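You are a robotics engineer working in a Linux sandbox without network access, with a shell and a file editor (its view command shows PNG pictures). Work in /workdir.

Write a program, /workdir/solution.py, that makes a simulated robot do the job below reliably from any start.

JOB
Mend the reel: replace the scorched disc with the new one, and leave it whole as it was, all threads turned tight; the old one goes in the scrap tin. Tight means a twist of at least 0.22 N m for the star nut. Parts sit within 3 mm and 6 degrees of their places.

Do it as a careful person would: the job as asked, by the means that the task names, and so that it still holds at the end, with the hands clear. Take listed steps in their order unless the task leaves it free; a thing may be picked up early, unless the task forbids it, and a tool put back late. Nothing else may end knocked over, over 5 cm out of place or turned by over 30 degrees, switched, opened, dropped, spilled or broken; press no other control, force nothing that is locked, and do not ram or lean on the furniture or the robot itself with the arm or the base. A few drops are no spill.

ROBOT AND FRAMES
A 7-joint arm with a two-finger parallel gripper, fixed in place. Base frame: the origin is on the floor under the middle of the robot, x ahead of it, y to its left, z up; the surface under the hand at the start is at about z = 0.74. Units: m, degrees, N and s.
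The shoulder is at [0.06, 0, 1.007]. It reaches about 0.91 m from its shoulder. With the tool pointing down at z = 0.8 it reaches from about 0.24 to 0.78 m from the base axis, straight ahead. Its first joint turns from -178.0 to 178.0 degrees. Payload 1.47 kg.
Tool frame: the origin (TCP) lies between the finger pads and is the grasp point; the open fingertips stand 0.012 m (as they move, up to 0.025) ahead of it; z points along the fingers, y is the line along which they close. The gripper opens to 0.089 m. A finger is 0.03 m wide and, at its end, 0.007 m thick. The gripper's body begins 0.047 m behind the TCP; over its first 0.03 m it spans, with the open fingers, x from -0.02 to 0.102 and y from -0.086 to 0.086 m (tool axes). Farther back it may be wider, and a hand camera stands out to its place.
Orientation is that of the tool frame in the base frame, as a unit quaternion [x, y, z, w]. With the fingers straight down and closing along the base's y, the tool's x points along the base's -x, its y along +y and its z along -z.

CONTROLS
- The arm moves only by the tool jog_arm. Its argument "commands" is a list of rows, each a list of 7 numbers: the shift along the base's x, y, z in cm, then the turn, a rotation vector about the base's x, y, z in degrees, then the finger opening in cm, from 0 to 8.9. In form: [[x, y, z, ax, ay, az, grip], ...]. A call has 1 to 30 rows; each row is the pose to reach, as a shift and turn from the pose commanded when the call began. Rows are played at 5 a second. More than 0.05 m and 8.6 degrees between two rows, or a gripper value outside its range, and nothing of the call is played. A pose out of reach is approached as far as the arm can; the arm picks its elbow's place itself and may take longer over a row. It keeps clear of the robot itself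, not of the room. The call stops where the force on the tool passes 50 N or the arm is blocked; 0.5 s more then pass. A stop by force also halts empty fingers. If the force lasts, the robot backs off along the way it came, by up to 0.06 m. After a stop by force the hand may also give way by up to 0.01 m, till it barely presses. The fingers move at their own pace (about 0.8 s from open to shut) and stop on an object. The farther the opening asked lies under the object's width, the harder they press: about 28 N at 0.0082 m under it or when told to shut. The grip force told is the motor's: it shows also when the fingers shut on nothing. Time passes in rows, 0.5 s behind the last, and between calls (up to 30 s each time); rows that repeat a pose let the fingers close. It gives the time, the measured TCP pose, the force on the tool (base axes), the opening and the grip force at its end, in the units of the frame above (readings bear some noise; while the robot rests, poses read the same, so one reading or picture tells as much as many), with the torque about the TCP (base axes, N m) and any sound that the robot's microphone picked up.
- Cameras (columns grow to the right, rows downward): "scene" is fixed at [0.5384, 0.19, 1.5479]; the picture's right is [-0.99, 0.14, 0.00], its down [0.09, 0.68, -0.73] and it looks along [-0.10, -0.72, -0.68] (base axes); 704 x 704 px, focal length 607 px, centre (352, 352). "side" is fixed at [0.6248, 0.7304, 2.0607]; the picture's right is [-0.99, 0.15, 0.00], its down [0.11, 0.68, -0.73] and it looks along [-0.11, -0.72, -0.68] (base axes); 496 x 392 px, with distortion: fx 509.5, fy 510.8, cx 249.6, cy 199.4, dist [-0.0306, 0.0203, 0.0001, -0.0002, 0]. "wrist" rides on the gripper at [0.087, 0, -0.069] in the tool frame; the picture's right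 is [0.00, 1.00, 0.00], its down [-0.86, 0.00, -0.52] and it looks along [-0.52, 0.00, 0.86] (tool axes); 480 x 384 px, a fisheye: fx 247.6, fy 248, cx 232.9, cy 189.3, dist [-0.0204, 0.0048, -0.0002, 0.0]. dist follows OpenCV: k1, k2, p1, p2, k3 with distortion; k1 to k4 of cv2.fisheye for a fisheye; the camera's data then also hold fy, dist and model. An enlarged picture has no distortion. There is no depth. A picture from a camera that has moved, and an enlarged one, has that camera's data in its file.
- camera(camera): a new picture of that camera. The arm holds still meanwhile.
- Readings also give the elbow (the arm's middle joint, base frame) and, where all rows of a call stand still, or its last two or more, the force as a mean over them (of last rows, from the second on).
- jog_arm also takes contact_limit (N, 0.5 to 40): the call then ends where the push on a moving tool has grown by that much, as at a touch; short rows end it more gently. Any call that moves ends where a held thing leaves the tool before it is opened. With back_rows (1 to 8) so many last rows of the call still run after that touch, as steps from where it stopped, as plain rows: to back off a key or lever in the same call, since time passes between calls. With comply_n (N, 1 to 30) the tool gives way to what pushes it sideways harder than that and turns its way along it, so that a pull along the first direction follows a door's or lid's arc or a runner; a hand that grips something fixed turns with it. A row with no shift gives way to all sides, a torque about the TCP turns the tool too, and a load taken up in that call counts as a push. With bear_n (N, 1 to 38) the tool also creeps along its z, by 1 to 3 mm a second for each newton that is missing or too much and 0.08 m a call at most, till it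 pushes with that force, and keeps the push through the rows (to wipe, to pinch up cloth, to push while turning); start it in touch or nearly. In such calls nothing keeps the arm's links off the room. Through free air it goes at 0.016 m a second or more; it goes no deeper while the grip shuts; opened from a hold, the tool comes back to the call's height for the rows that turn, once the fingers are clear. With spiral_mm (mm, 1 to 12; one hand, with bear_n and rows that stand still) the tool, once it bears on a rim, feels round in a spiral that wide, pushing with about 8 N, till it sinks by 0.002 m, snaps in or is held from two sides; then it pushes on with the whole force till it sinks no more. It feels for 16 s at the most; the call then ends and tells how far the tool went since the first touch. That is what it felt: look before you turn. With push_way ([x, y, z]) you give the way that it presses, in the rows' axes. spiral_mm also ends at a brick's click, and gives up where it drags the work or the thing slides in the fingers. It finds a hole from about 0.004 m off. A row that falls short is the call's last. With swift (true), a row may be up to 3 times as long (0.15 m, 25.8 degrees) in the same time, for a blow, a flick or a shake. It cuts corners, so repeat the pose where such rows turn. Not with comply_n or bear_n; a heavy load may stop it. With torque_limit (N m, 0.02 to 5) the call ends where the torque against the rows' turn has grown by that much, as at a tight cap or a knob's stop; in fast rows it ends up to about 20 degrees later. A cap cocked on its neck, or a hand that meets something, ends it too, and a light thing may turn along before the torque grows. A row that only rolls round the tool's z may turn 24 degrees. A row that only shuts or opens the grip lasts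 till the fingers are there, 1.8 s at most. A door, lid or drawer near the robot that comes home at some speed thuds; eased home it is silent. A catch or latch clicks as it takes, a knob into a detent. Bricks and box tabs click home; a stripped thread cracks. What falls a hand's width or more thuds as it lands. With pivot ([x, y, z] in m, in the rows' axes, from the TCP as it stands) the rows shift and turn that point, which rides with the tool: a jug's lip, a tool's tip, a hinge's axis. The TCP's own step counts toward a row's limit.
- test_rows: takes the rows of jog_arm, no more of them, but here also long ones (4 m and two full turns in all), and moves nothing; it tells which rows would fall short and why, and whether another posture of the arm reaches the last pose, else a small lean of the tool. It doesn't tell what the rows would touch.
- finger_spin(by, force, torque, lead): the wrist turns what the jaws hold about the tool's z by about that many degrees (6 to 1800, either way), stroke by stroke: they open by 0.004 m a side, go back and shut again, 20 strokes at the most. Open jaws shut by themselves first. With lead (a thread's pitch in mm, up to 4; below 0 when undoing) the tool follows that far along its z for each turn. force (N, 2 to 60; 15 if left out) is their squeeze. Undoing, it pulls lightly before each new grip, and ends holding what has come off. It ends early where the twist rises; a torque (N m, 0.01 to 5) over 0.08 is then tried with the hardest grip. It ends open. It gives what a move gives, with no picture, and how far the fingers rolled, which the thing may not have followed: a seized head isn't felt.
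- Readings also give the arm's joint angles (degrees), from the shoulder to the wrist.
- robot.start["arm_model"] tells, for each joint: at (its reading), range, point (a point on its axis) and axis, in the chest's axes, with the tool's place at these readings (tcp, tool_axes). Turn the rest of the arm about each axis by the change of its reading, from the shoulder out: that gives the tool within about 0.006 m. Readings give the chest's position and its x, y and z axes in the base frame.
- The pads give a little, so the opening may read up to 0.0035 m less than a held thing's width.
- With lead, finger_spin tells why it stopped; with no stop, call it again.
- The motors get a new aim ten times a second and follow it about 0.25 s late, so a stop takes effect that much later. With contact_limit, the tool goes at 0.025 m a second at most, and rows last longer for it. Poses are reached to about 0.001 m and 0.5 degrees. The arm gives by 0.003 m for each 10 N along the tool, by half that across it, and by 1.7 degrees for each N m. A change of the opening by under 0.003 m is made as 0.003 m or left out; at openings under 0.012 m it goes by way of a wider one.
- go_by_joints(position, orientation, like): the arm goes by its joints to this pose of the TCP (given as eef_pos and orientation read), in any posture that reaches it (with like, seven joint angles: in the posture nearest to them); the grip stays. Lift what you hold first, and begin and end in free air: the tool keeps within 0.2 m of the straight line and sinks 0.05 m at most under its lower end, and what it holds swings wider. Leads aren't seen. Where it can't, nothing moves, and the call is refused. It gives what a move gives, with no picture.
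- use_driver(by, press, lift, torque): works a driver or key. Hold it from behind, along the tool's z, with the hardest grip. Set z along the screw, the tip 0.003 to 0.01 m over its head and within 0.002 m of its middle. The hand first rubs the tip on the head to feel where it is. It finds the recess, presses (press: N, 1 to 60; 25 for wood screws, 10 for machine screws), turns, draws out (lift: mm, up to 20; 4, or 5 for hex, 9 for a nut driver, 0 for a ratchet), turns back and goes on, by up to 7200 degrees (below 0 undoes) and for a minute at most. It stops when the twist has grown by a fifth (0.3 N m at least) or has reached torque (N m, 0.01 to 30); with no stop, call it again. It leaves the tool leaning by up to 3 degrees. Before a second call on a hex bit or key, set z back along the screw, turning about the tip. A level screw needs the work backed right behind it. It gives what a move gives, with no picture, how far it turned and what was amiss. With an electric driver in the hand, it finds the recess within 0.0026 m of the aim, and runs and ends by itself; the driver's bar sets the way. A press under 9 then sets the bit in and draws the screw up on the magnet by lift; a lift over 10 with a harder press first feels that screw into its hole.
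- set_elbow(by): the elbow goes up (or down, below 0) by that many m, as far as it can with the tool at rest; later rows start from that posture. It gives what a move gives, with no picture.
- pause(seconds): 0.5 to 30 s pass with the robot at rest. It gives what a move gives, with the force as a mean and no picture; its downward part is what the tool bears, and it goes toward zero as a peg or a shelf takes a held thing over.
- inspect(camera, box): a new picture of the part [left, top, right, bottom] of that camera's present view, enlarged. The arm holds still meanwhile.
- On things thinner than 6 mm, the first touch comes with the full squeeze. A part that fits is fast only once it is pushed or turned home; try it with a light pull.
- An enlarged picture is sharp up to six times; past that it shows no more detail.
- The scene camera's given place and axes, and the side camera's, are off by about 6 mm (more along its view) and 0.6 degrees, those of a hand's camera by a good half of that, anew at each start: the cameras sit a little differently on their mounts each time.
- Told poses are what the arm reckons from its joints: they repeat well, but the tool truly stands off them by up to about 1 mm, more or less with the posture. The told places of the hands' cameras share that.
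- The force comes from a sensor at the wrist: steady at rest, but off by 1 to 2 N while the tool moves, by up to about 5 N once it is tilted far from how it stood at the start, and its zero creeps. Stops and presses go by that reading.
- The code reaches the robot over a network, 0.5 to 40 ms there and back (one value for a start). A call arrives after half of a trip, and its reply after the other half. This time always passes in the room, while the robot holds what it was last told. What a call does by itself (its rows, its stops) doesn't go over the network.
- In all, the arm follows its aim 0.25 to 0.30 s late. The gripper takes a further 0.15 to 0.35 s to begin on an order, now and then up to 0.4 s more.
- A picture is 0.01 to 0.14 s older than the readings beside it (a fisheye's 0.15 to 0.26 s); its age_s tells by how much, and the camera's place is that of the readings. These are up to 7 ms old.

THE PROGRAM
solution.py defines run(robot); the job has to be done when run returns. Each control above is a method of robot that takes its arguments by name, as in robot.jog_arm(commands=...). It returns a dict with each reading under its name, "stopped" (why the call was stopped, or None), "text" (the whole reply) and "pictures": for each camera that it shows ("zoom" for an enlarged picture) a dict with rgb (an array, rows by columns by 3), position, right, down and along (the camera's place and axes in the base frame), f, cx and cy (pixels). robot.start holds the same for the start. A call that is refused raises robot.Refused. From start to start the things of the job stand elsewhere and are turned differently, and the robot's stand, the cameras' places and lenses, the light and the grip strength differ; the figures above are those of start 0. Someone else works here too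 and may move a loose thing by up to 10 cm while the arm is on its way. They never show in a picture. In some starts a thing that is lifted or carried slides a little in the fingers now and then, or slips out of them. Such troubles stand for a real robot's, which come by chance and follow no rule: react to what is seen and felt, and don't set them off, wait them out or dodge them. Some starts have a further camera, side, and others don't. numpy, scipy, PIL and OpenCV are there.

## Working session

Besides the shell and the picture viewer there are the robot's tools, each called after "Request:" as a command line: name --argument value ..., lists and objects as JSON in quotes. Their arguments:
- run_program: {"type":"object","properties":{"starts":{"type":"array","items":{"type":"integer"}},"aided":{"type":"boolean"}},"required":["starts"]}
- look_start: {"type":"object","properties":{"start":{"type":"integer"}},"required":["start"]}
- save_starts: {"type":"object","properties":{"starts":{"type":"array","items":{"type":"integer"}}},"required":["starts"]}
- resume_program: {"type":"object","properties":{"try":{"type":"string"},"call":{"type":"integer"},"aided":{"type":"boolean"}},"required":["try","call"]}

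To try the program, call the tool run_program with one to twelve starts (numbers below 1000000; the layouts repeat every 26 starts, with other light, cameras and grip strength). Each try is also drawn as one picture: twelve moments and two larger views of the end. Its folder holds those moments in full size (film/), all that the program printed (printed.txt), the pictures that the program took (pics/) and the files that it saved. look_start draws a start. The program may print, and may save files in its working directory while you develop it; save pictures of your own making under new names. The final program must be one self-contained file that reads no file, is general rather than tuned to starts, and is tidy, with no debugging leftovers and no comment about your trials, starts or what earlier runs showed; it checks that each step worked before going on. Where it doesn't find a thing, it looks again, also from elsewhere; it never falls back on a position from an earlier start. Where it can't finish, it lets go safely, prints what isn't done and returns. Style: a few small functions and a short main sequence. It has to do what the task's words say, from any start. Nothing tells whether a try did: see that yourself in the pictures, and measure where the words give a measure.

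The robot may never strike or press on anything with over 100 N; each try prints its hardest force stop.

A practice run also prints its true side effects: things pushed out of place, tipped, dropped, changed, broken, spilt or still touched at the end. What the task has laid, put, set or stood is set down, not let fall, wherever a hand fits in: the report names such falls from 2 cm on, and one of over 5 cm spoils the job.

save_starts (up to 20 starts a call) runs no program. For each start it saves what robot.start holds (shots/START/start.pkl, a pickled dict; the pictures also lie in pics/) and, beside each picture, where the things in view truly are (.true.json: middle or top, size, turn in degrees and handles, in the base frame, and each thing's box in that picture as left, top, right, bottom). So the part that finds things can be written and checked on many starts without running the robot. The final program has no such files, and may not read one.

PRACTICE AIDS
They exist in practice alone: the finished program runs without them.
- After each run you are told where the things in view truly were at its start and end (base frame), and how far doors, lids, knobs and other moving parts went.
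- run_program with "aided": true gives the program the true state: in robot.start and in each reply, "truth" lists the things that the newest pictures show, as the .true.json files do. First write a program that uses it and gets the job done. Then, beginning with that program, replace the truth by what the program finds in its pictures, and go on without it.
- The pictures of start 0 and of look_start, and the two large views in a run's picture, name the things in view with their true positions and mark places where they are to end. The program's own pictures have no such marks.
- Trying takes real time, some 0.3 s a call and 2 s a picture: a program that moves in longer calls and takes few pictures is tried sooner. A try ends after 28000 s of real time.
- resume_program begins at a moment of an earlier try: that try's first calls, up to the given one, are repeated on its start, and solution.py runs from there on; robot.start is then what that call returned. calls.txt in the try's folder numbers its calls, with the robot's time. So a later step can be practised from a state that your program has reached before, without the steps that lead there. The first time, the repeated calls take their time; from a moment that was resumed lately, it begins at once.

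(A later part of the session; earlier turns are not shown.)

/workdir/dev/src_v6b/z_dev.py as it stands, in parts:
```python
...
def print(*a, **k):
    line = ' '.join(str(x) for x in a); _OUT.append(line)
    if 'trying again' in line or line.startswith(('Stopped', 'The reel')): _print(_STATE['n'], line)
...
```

```bash
cd /workdir; python3 - <<'E'
import glob, cv2, numpy as np, os
fs=sorted(glob.glob('runs/051_start92/pics/*.png'))[-5:]
g=sorted(glob.glob('runs/051_start89/pics/*.png'))
ims=[]
for f in fs:
    im=cv2.resize(cv2.imread(f),(260,260)); cv2.putText(im,'92 '+os.path.basename(f)[:-4],(4,16),0,0.5,(0,255,255),1); ims.append(im)
red=[f for f in g[13:] if (lambda i:((i[...,2]>1.9*i[...,1]+10)&(i[...,2]>110)).mean())(cv2.imread(f).astype(float))>0.08][:5]
for f in red:
    im=cv2.resize(cv2.imread(f),(260,260)); cv2.putText(im,'89 '+os.path.basename(f)[:-4],(4,16),0,0.5,(0,255,255),1); ims.append(im)
while len(ims)%5: ims.append(np.zeros_like(ims[0]))
cv2.imwrite('dev/s92.png',np.vstack([np.hstack(ims[i:i+5]) for i in range(0,len(ims),5)]))
E
python3 - <<'E'
for s in (92,94):
    L=[l.split() for l in open(f'/workdir/runs/051_start{s}/calls.txt')]
    L=L[-125:]
    print(s,' '.join(f"{b[0]}{b[3][0]}:{float(b[1])-float(a[1]):.1f}" for a,b in zip(L,L[1:])))
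E
```

```text
92 328j:1.5 329j:2.1 330p:1.0 331i:0.0 332j:4.8 333p:1.0 334i:0.0 335j:1.4 336j:2.0 337j:1.4 338j:1.5 339j:1.1 340j:1.4 341j:1.1 342p:1.0 343i:0.0 344j:0.9 345p:1.5 346j:1.5 347j:17.3 348j:1.1 349j:4.7 350j:1.2 351j:0.8 352j:1.3 353j:3.2 354j:1.3 355j:4.6 356j:1.5 357j:3.2 358j:1.6 359j:4.9 360j:1.6 361j:2.9 362j:1.6 363j:4.5 364j:2.0 365j:3.0 366j:1.5 367j:3.8 368j:1.6 369j:2.9 370j:2.0 371j:3.7 372j:1.6 373j:3.1 374j:1.6 375j:3.7 376j:1.6 377j:3.0 378j:1.5 379j:3.8 380j:1.5 381j:3.0 382j:1.5 383j:3.8 384j:1.8 385j:2.9 386j:1.6 387j:1.1 388j:1.1 389j:1.4 390j:1.5 391j:1.0 392j:2.0 393j:1.9 394j:2.0 395j:1.9 396j:2.0 397j:1.9 398j:2.0 399j:1.9 400j:2.0 401j:1.9 402j:2.0 403j:1.9 404j:2.0 405j:1.9 406j:2.0 407j:1.9 408j:2.0 409j:2.7 410j:2.1 411j:2.0 412j:1.9 413j:2.8 414j:1.9 415j:2.0 416j:2.2 417j:2.0 418j:1.9 419j:2.0 420j:1.7 421j:2.0 422j:1.9 423j:2.0 424j:1.9 425j:2.0 426j:1.9 427j:1.8 428j:2.0 429j:1.9 430j:1.9 431j:2.0 432j:1.9 433j:2.0 434j:2.0 435j:0.9 436j:2.0 437j:1.9 438j:2.0 439j:1.9 440j:2.0 441j:1.9 442j:1.4 443j:1.1 444j:1.3 445j:2.2 446p:1.0 447i:0.0 448j:1.5 449p:1.0 450i:0.0 451j:1.4
94 325p:1.0 326i:0.0 327j:1.5 328j:2.2 329p:1.0 330i:0.0 331j:4.8 332p:1.0 333i:0.0 334j:1.4 335j:1.9 336j:1.3 337j:1.5 338j:1.3 339j:1.3 340j:1.1 341p:1.0 342i:0.0 343j:0.8 344p:1.5 345j:1.6 346j:4.7 347j:1.3 348j:0.7 349j:1.7 350j:3.0 351j:1.5 352j:3.9 353j:1.1 354j:2.9 355j:1.4 356j:3.7 357j:1.5 358j:3.2 359j:1.5 360j:4.3 361j:1.3 362j:3.1 363j:1.5 364j:3.7 365j:1.4 366j:2.9 367j:1.3 368j:3.9 369j:1.8 370j:2.9 371j:1.5 372j:3.7 373j:1.6 374j:2.9 375j:1.5 376j:4.0 377j:1.1 378j:2.9 379j:1.6 380j:4.0 381j:1.1 382j:2.5 383j:1.6 384j:0.9 385j:1.9 386j:1.9 387j:1.9 388j:2.0 389j:1.9 390j:1.9 391j:1.9 392j:2.0 393j:1.9 394j:1.9 395j:1.9 396j:1.9 397j:2.0 398j:1.9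 399j:1.9 400j:1.9 401j:2.0 402j:1.9 403j:1.9 404j:1.9 405j:1.9 406j:2.0 407j:1.9 408j:2.7 409j:1.9 410j:1.9 411j:1.9 412j:2.0 413j:1.9 414j:1.9 415j:1.9 416j:2.0 417j:0.9 418j:1.9 419j:1.9 420j:2.0 421j:1.9 422j:1.9 423j:1.9 424j:0.9 425j:2.0 426j:1.9 427j:1.9 428j:2.1 429j:2.0 430j:1.9 431j:0.9 432j:1.9 433j:1.9 434j:2.0 435j:1.9 436j:1.9 437j:1.9 438j:1.9 439j:1.9 440j:1.7 441j:1.3 442j:2.3 443p:1.0 444i:0.0 445j:1.5 446p:1.0 447i:0.0 448j:1.4
```

View /workdir/dev/s92.png

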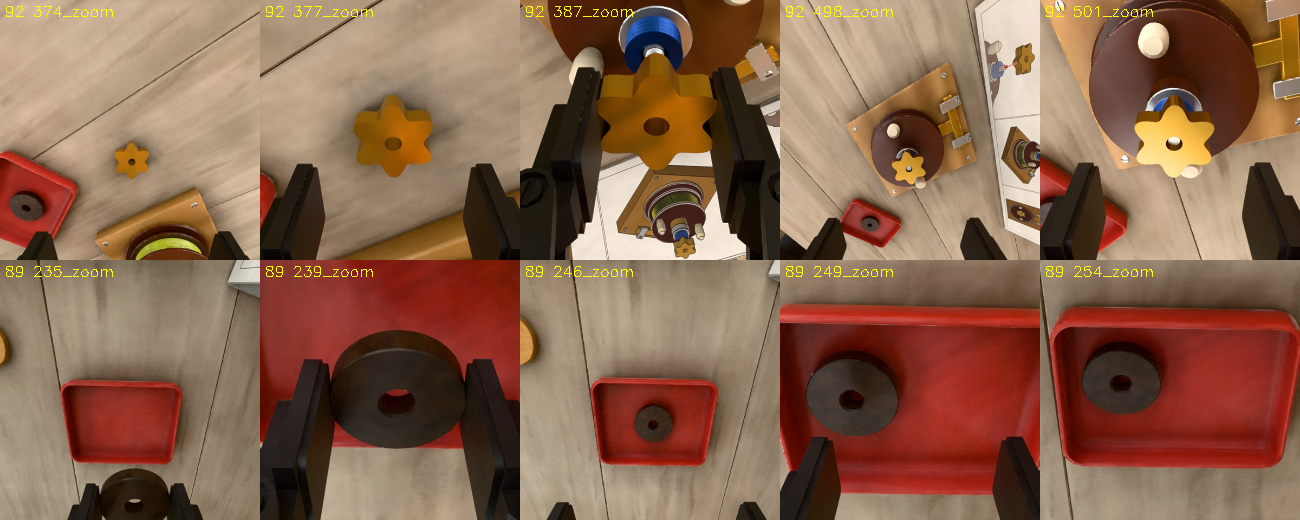

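Request:
run_program --starts '[100,101,102,103,104,105,106,107,108,109,110,111]'

```text
start 100: the program ran to its end; ended at 803 s after 516 calls; force stops 0; side effects: none; picture: runs/052_start100/film.png
truly, at the start (base frame, m): new disc middle [0.691, 0.113, 0.745], turned 48.0 degrees; reel spool middle [0.66, 0.25, 0.802], turned -90.0 degrees; thrust collar middle [0.66, 0.25, 0.823], turned -90.0 degrees; spring pack middle [0.66, 0.25, 0.834], turned -90.0 degrees; star nut middle [0.66, 0.25, 0.849], turned -90.0 degrees; scrap top [0.668, -0.067, 0.744], turned -79.0 degrees
truly, at the end (base frame, m): new disc middle [0.66, 0.251, 0.786], turned 48.0 degrees; reel spool middle [0.66, 0.25, 0.802], turned -90.0 degrees; thrust collar middle [0.66, 0.25, 0.823], turned -150.0 degrees; spring pack middle [0.66, 0.25, 0.834], turned -141.0 degrees; star nut middle [0.66, 0.25, 0.849], turned 27.0 degrees; scorched disc middle [0.667, -0.068, 0.749], turned 180.0 degrees; scrap top [0.668, -0.067, 0.744], turned -79.0 degrees; leaflet middle [0.916, 0.318, 0.873], turned -80.0 degrees; scrap tin middle [0.668, -0.067, 0.751], turned -79.0 degrees
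The star nut bore a twist of 0.70 N m.
The reel is mended, and the scorched disc is in the scrap tin.

start 101: the program ran to its end; ended at 721 s after 444 calls; force stops 0; side effects: none; picture: runs/052_start101/film.png
truly, at the start (base frame, m): new disc middle [0.34, -0.396, 0.745], turned 19.0 degrees; reel spool middle [0.538, -0.396, 0.802], turned -135.0 degrees; thrust collar middle [0.538, -0.396, 0.823], turned -135.0 degrees; spring pack middle [0.538, -0.396, 0.834], turned -135.0 degrees; star nut middle [0.538, -0.396, 0.849], turned -135.0 degrees; scrap top [0.42, -0.557, 0.744], turned -144.0 degrees
truly, at the end (base frame, m): new disc middle [0.538, -0.395, 0.786], turned 18.0 degrees; reel spool middle [0.538, -0.396, 0.802], turned -135.0 degrees; thrust collar middle [0.538, -0.396, 0.823], turned -135.0 degrees; spring pack middle [0.538, -0.396, 0.834], turned -136.0 degrees; star nut middle [0.538, -0.396, 0.849], turned -13.0 degrees; scorched disc middle [0.418, -0.554, 0.749], turned -95.0 degrees; scrap top [0.42, -0.557, 0.744], turned -144.0 degrees; scrap tin middle [0.42, -0.557, 0.751], turned -144.0 degrees; leaflet middle [0.648, -0.675, 0.873], turned -137.0 degrees
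The star nut bore a twist of 0.71 N m.
The reel is mended, and the scorched disc is in the scrap tin.

start 102: the program ran to its end; ended at 800 s after 506 calls; force stops 0; side effects: none; picture: runs/052_start102/film.png
truly, at the start (base frame, m): new disc middle [0.502, 0.146, 0.745], turned -125.0 degrees; reel spool middle [0.66, 0.35, 0.802], turned -90.0 degrees; thrust collar middle [0.66, 0.35, 0.823], turned -90.0 degrees; spring pack middle [0.66, 0.35, 0.834], turned -90.0 degrees; star nut middle [0.66, 0.35, 0.849], turned -90.0 degrees; scrap top [0.693, 0.143, 0.744], turned -56.0 degrees
truly, at the end (base frame, m): new disc middle [0.66, 0.35, 0.786], turned -125.0 degrees; reel spool middle [0.66, 0.351, 0.802], turned -91.0 degrees; thrust collar middle [0.66, 0.35, 0.823], turned -111.0 degrees; spring pack middle [0.66, 0.35, 0.834], turned -91.0 degrees; star nut middle [0.66, 0.35, 0.849], turned 32.0 degrees; scorched disc middle [0.694, 0.146, 0.749], turned 40.0 degrees; scrap top [0.693, 0.143, 0.744], turned -56.0 degrees; scrap tin middle [0.693, 0.143, 0.751], turned -56.0 degrees; leaflet middle [0.931, 0.352, 0.873], turned -87.0 degrees
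the spool left the fingers; trying again
the star nut left the fingers; trying again
The star nut bore a twist of 0.74 N m.
The reel is mended, and the scorched disc is in the scrap tin.

start 103: the program ran to its end; ended at 735 s after 449 calls; force stops 0; side effects: none; picture: runs/052_start103/film.png
truly, at the start (base frame, m): new disc middle [0.717, 0.143, 0.745], turned -22.0 degrees; reel spool middle [0.66, 0.3, 0.802], turned -90.0 degrees; thrust collar middle [0.66, 0.3, 0.823], turned -90.0 degrees; spring pack middle [0.66, 0.3, 0.834], turned -90.0 degrees; star nut middle [0.66, 0.3, 0.849], turned -90.0 degrees; scrap top [0.704, -0.048, 0.744], turned -80.0 degrees
truly, at the end (base frame, m): new disc middle [0.66, 0.3, 0.786], turned -93.0 degrees; reel spool middle [0.66, 0.3, 0.802], turned -90.0 degrees; thrust collar middle [0.66, 0.3, 0.823], turned -111.0 degrees; spring pack middle [0.66, 0.301, 0.834], turned 127.0 degrees; star nut middle [0.66, 0.3, 0.849], turned 32.0 degrees; scorched disc middle [0.704, -0.051, 0.749], turned 30.0 degrees; scrap top [0.704, -0.048, 0.744], turned -80.0 degrees; leaflet middle [0.945, 0.208, 0.873], turned -94.0 degrees; scrap tin middle [0.704, -0.048, 0.751], turned -80.0 degrees
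The star nut bore a twist of 0.64 N m.
The reel is mended, and the scorched disc is in the scrap tin.

start 104: the program ran to its end; ended at 835 s after 508 calls; force stops 0; side effects: none; picture: runs/052_start104/film.png
truly, at the start (base frame, m): new disc middle [0.414, -0.455, 0.745], turned 172.0 degrees; reel spool middle [0.538, -0.396, 0.802], turned -135.0 degrees; thrust collar middle [0.538, -0.396, 0.823], turned -135.0 degrees; spring pack middle [0.538, -0.396, 0.834], turned -135.0 degrees; star nut middle [0.538, -0.396, 0.849], turned -135.0 degrees; scrap top [0.457, -0.653, 0.744], turned -98.0 degrees
truly, at the end (base frame, m): new disc middle [0.537, -0.396, 0.786], turned -169.0 degrees; reel spool middle [0.538, -0.396, 0.802], turned -136.0 degrees; thrust collar middle [0.538, -0.396, 0.823], turned -136.0 degrees; spring pack middle [0.537, -0.396, 0.834], turned -136.0 degrees; star nut middle [0.538, -0.396, 0.849], turned -20.0 degrees; scorched disc middle [0.456, -0.652, 0.749], turned -25.0 degrees; scrap top [0.457, -0.653, 0.744], turned -98.0 degrees; leaflet middle [0.798, -0.544, 0.873], turned -133.0 degrees; scrap tin middle [0.457, -0.653, 0.751], turned -98.0 degrees
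the star nut left the fingers; trying again
the star nut had to be moved to a clear spot first; trying again
The star nut bore a twist of 0.70 N m.
The reel is mended, and the scorched disc is in the scrap tin.

start 105: the program ran to its end; ended at 703 s after 446 calls; force stops 0; side effects: none; picture: runs/052_start105/film.png
truly, at the start (base frame, m): new disc middle [0.613, -0.003, 0.745], turned 113.0 degrees; reel spool middle [0.66, 0.2, 0.802], turned -90.0 degrees; thrust collar middle [0.66, 0.2, 0.823], turned -90.0 degrees; spring pack middle [0.66, 0.2, 0.834], turned -90.0 degrees; star nut middle [0.66, 0.2, 0.849], turned -90.0 degrees; scrap top [0.717, -0.026, 0.744], turned -96.0 degrees
truly, at the end (base frame, m): new disc middle [0.66, 0.201, 0.786], turned 113.0 degrees; reel spool middle [0.66, 0.201, 0.802], turned -90.0 degrees; thrust collar middle [0.66, 0.2, 0.823], turned -111.0 degrees; spring pack middle [0.66, 0.2, 0.834], turned -91.0 degrees; star nut middle [0.66, 0.2, 0.849], turned 34.0 degrees; scorched disc middle [0.713, -0.027, 0.749], turned 30.0 degrees; scrap top [0.717, -0.026, 0.744], turned -96.0 degrees; scrap tin middle [0.717, -0.026, 0.751], turned -96.0 degrees; leaflet middle [0.98, 0.098, 0.873], turned -90.0 degrees
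The star nut bore a twist of 0.67 N m.
The reel is mended, and the scorched disc is in the scrap tin.

start 106: the program ran to its end; ended at 803 s after 487 calls; force stops 0; side effects: none; picture: runs/052_start106/film.png
truly, at the start (base frame, m): new disc middle [0.777, 0.052, 0.745], turned -147.0 degrees; reel spool middle [0.66, 0.2, 0.802], turned -90.0 degrees; thrust collar middle [0.66, 0.2, 0.823], turned -90.0 degrees; spring pack middle [0.66, 0.2, 0.834], turned -90.0 degrees; star nut middle [0.66, 0.2, 0.849], turned -90.0 degrees; scrap top [0.662, -0.096, 0.744], turned -85.0 degrees
truly, at the end (base frame, m): new disc middle [0.66, 0.2, 0.786], turned 152.0 degrees; reel spool middle [0.661, 0.2, 0.802], turned -90.0 degrees; thrust collar middle [0.66, 0.2, 0.823], turned -90.0 degrees; spring pack middle [0.66, 0.2, 0.834], turned 139.0 degrees; star nut middle [0.66, 0.2, 0.849], turned 28.0 degrees; scorched disc middle [0.663, -0.095, 0.749], turned -180.0 degrees; scrap top [0.662, -0.096, 0.744], turned -85.0 degrees; leaflet middle [0.978, 0.226, 0.873], turned -79.0 degrees; scrap tin middle [0.662, -0.096, 0.751], turned -85.0 degrees
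The star nut bore a twist of 0.72 N m.
The reel is mended, and the scorched disc is in the scrap tin.

start 107: the program ran to its end; ended at 829 s after 523 calls; force stops 0; side effects: none; picture: runs/052_start107/film.png
truly, at the start (base frame, m): new disc middle [0.638, 0.117, 0.745], turned -14.0 degrees; reel spool middle [0.66, 0.3, 0.802], turned -90.0 degrees; thrust collar middle [0.66, 0.3, 0.823], turned -90.0 degrees; spring pack middle [0.66, 0.3, 0.834], turned -90.0 degrees; star nut middle [0.66, 0.3, 0.849], turned -90.0 degrees; scrap top [0.764, 0.028, 0.744], turned -123.0 degrees
truly, at the end (base frame, m): new disc middle [0.66, 0.3, 0.786], turned -13.0 degrees; reel spool middle [0.66, 0.3, 0.802], turned -91.0 degrees; thrust collar middle [0.66, 0.3, 0.823], turned -111.0 degrees; spring pack middle [0.66, 0.3, 0.834], turned -152.0 degrees; star nut middle [0.66, 0.3, 0.849], turned 29.0 degrees; scorched disc middle [0.767, 0.028, 0.749], turned -31.0 degrees; scrap top [0.764, 0.028, 0.744], turned -123.0 degrees; leaflet middle [0.931, 0.355, 0.873], turned -106.0 degrees; scrap tin middle [0.764, 0.028, 0.751], turned -123.0 degrees
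The star nut bore a twist of 0.72 N m.
The reel is mended, and the scorched disc is in the scrap tin.

start 108: the program ran to its end; ended at 860 s after 536 calls; force stops 0; side effects: none; picture: runs/052_start108/film.png
truly, at the start (base frame, m): new disc middle [0.664, 0.108, 0.745], turned 79.0 degrees; reel spool middle [0.66, 0.25, 0.802], turned -90.0 degrees; thrust collar middle [0.66, 0.25, 0.823], turned -90.0 degrees; spring pack middle [0.66, 0.25, 0.834], turned -90.0 degrees; star nut middle [0.66, 0.25, 0.849], turned -90.0 degrees; scrap top [0.665, -0.085, 0.744], turned -115.0 degrees
truly, at the end (base frame, m): new disc middle [0.66, 0.25, 0.786], turned 79.0 degrees; reel spool middle [0.66, 0.25, 0.802], turned -90.0 degrees; thrust collar middle [0.66, 0.25, 0.823], turned -55.0 degrees; spring pack middle [0.66, 0.25, 0.834], turned -91.0 degrees; star nut middle [0.66, 0.25, 0.849], turned 28.0 degrees; scorched disc middle [0.665, -0.082, 0.749], turned -60.0 degrees; scrap top [0.665, -0.085, 0.744], turned -115.0 degrees; leaflet middle [0.892, 0.255, 0.873], turned -87.0 degrees; scrap tin middle [0.665, -0.085, 0.751], turned -115.0 degrees
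the star nut left the fingers; trying again
the thrust collar left the fingers; trying again
the thrust collar left the fingers; trying again
the thrust collar had to be moved to a clear spot first; trying again
The star nut bore a twist of 0.66 N m.
The reel is mended, and the scorched disc is in the scrap tin.

start 109: the program ran to its end; ended at 735 s after 450 calls; force stops 0; side effects: none; picture: runs/052_start109/film.png
truly, at the start (base frame, m): new disc middle [0.706, 0.015, 0.745], turned 112.0 degrees; reel spool middle [0.66, 0.2, 0.802], turned -90.0 degrees; thrust collar middle [0.66, 0.2, 0.823], turned -90.0 degrees; spring pack middle [0.66, 0.2, 0.834], turned -90.0 degrees; star nut middle [0.66, 0.2, 0.849], turned -90.0 degrees; scrap top [0.712, -0.13, 0.744], turned -55.0 degrees
truly, at the end (base frame, m): new disc middle [0.66, 0.2, 0.786], turned 52.0 degrees; reel spool middle [0.66, 0.2, 0.802], turned -91.0 degrees; thrust collar middle [0.66, 0.201, 0.823], turned -90.0 degrees; spring pack middle [0.66, 0.201, 0.834], turned 138.0 degrees; star nut middle [0.66, 0.2, 0.849], turned 31.0 degrees; scorched disc middle [0.711, -0.132, 0.749], turned 20.0 degrees; scrap top [0.712, -0.13, 0.744], turned -55.0 degrees; leaflet middle [0.913, 0.285, 0.873], turned -80.0 degrees; scrap tin middle [0.712, -0.13, 0.751], turned -55.0 degrees
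The star nut bore a twist of 0.67 N m.
The reel is mended, and the scorched disc is in the scrap tin.

start 110: the program ran to its end; ended at 752 s after 451 calls; force stops 0; side effects: none; picture: runs/052_start110/film.png
truly, at the start (base frame, m): new disc middle [0.61, -0.404, 0.745], turned -170.0 degrees; reel spool middle [0.714, -0.219, 0.802], turned -135.0 degrees; thrust collar middle [0.714, -0.219, 0.823], turned -135.0 degrees; spring pack middle [0.714, -0.219, 0.834], turned -135.0 degrees; star nut middle [0.714, -0.219, 0.849], turned -135.0 degrees; scrap top [0.493, -0.306, 0.744], turned 14.0 degrees
truly, at the end (base frame, m): new disc middle [0.714, -0.219, 0.786], turned 128.0 degrees; reel spool middle [0.714, -0.218, 0.802], turned -139.0 degrees; thrust collar middle [0.715, -0.219, 0.823], turned -135.0 degrees; spring pack middle [0.714, -0.218, 0.834], turned 82.0 degrees; star nut middle [0.714, -0.219, 0.849], turned -14.0 degrees; scorched disc middle [0.493, -0.303, 0.749], turned -115.0 degrees; scrap top [0.493, -0.306, 0.744], turned 14.0 degrees; scrap tin middle [0.493, -0.306, 0.751], turned 14.0 degrees; leaflet middle [0.941, -0.454, 0.873], turned -119.0 degrees
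The star nut bore a twist of 0.66 N m.
The reel is mended, and the scorched disc is in the scrap tin.

start 111: the program ran to its end; ended at 714 s after 447 calls; force stops 0; side effects: none; picture: runs/052_start111/film.png
truly, at the start (base frame, m): new disc middle [0.597, 0.091, 0.745], turned -71.0 degrees; reel spool middle [0.66, 0.3, 0.802], turned -90.0 degrees; thrust collar middle [0.66, 0.3, 0.823], turned -90.0 degrees; spring pack middle [0.66, 0.3, 0.834], turned -90.0 degrees; star nut middle [0.66, 0.3, 0.849], turned -90.0 degrees; scrap top [0.722, 0.026, 0.744], turned -96.0 degrees
truly, at the end (base frame, m): new disc middle [0.66, 0.3, 0.786], turned -72.0 degrees; reel spool middle [0.661, 0.3, 0.802], turned -90.0 degrees; thrust collar middle [0.66, 0.3, 0.823], turned -111.0 degrees; spring pack middle [0.66, 0.3, 0.834], turned 127.0 degrees; star nut middle [0.66, 0.3, 0.849], turned 32.0 degrees; scorched disc middle [0.722, 0.024, 0.749], turned -31.0 degrees; scrap top [0.722, 0.026, 0.744], turned -96.0 degrees; leaflet middle [0.937, 0.237, 0.873], turned -95.0 degrees; scrap tin middle [0.722, 0.026, 0.751], turned -96.0 degrees
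The star nut bore a twist of 0.70 N m.
The reel is mended, and the scorched disc is in the scrap tin.
```

View /workdir/runs/052_start108/film.png

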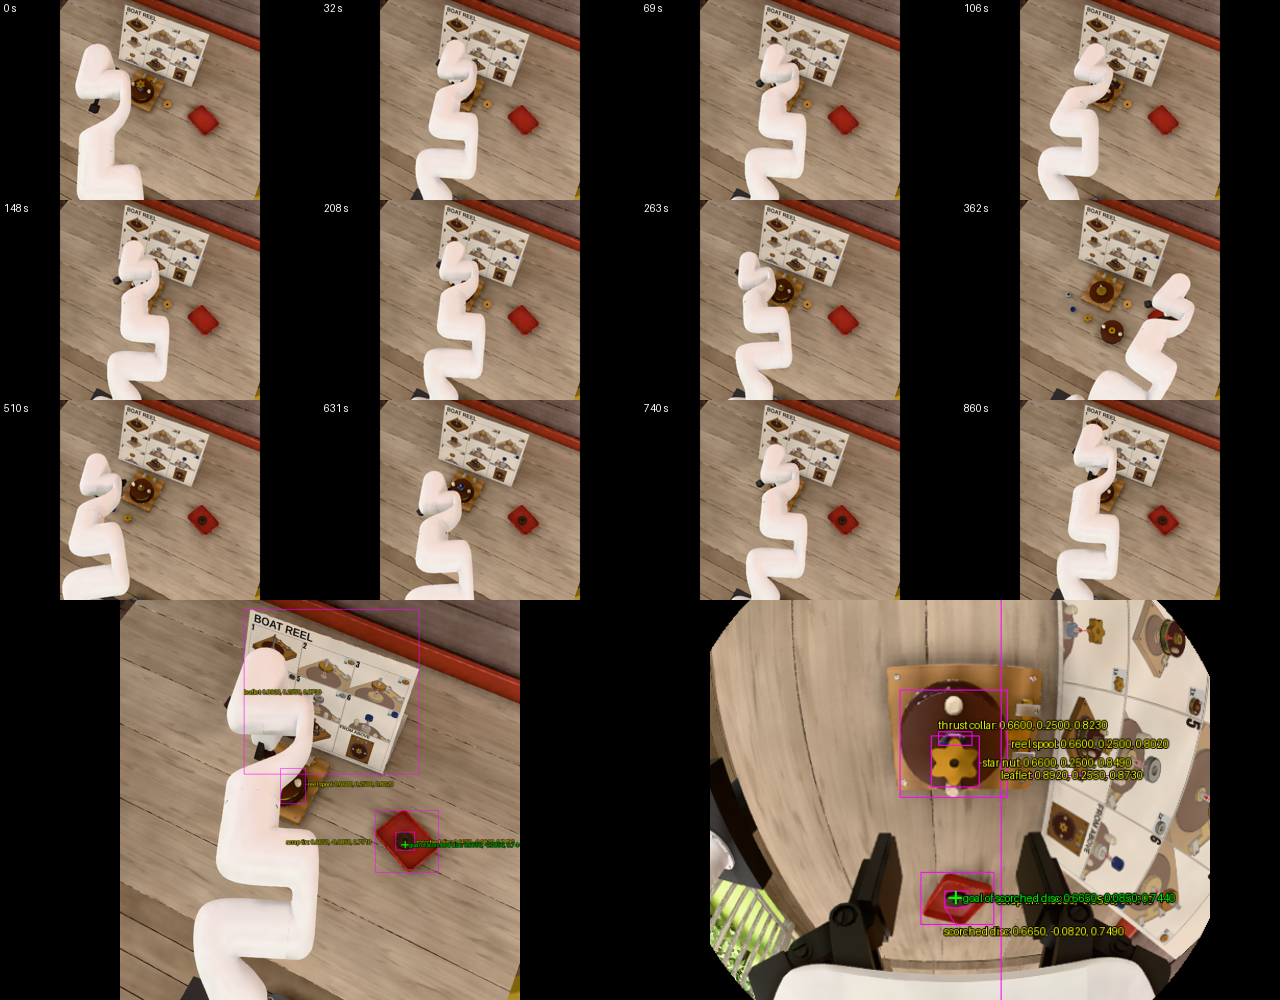

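```bash
cd /workdir; cp -r src dev/src_v7; cp solution.py dev/final_5f84.py; md5sum solution.py runs/051_start88/solution.py runs/052_start111/solution.py; awk 'length>120' solution.py | wc -l; grep -n -i "truth\|open(\|pickle\|probe\|debug" solution.py; python3 -m pyflakes solution.py 2>/dev/null; cat runs/05[12]_*/printed.txt | grep -c "left the fingers"; grep -l "left the fingers" runs/05[12]_*/printed.txt | wc -l; cat runs/05[12]_*/printed.txt | grep -o "twist of [0-9.]*" | sort | sed -n '1p;$p'; sed -n '/^def tighten/,/^# ---.*the job/p' solution.py
```

```text
5f84f31d30e2d42315bf863640a09076  solution.py
5f84f31d30e2d42315bf863640a09076  runs/051_start88/solution.py
5f84f31d30e2d42315bf863640a09076  runs/052_start111/solution.py
0
8
4
twist of 0.58
twist of 0.84
def tighten(arm, bench, zero):
    """Turn the nut on slowly till it spreads the fingers, and push again, since it still creeps at that twist.

    Tells whether the last push bore twice the twist asked; some of it is lost in rubbing on the spring pack.
    """
    regrip(arm, bench, -STROKE / 4)
    for _ in range(PUSHES):
        turn_nut(arm, wrist_angle(arm.at, arm.rot) - 10)
        twist = 0
        while arm.reading["opening"] < NUT.width + 0.0025:
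            if wrist_angle(arm.at, arm.rot) > STROKE / 2:
                return False
            turn_nut(arm, wrist_angle(arm.at, arm.rot) + 2, roll=0.3)
            twist = max(twist, arm.reading["torque"][2] - zero)
    print(f"The star nut bore a twist of {twist:.2f} N m.")
    return twist > 2 * TIGHT


def screw_on(arm, bench, part):
    """Start the nut on the thread so that its star will end as it stood, and turn it tight."""
    yaw = bearing(bench.axis) + STROKE / 2
    held = over_spindle(arm, bench, part, down(yaw + wrap(bench.star + THREAD_TURN - yaw, NUT.period)))
    if np.linalg.norm(held.at[:2]) > 0.0025 or 180 - slant(held.rot) > 4:
        raise Slip("the star nut sits askew in the fingers")
    zero = arm.call("pause", seconds=1)["torque"][2]
    slide_on(arm, held, TABLE + NUT.seat + THREAD)
    turn_nut(arm, STROKE / 2, held.at, roll=12)
    if not nut_is_caught(arm):
        raise Slip("the star nut did not catch the thread")
    bench.seen[NUT.name] = bench.seat(NUT)
    for _ in range(16):
        regrip(arm, bench, -STROKE / 2)
        if turn_nut(arm, STROKE / 2, roll=15, torque_limit=0.15) and tighten(arm, bench, zero):
            return check_seat(bench, part, leave(arm, bench, part, bench.seat(part)))
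    let_go(arm, part)
    raise Trouble("the star nut does not get tight")


# ---------------------------------------------------------------- the job
```

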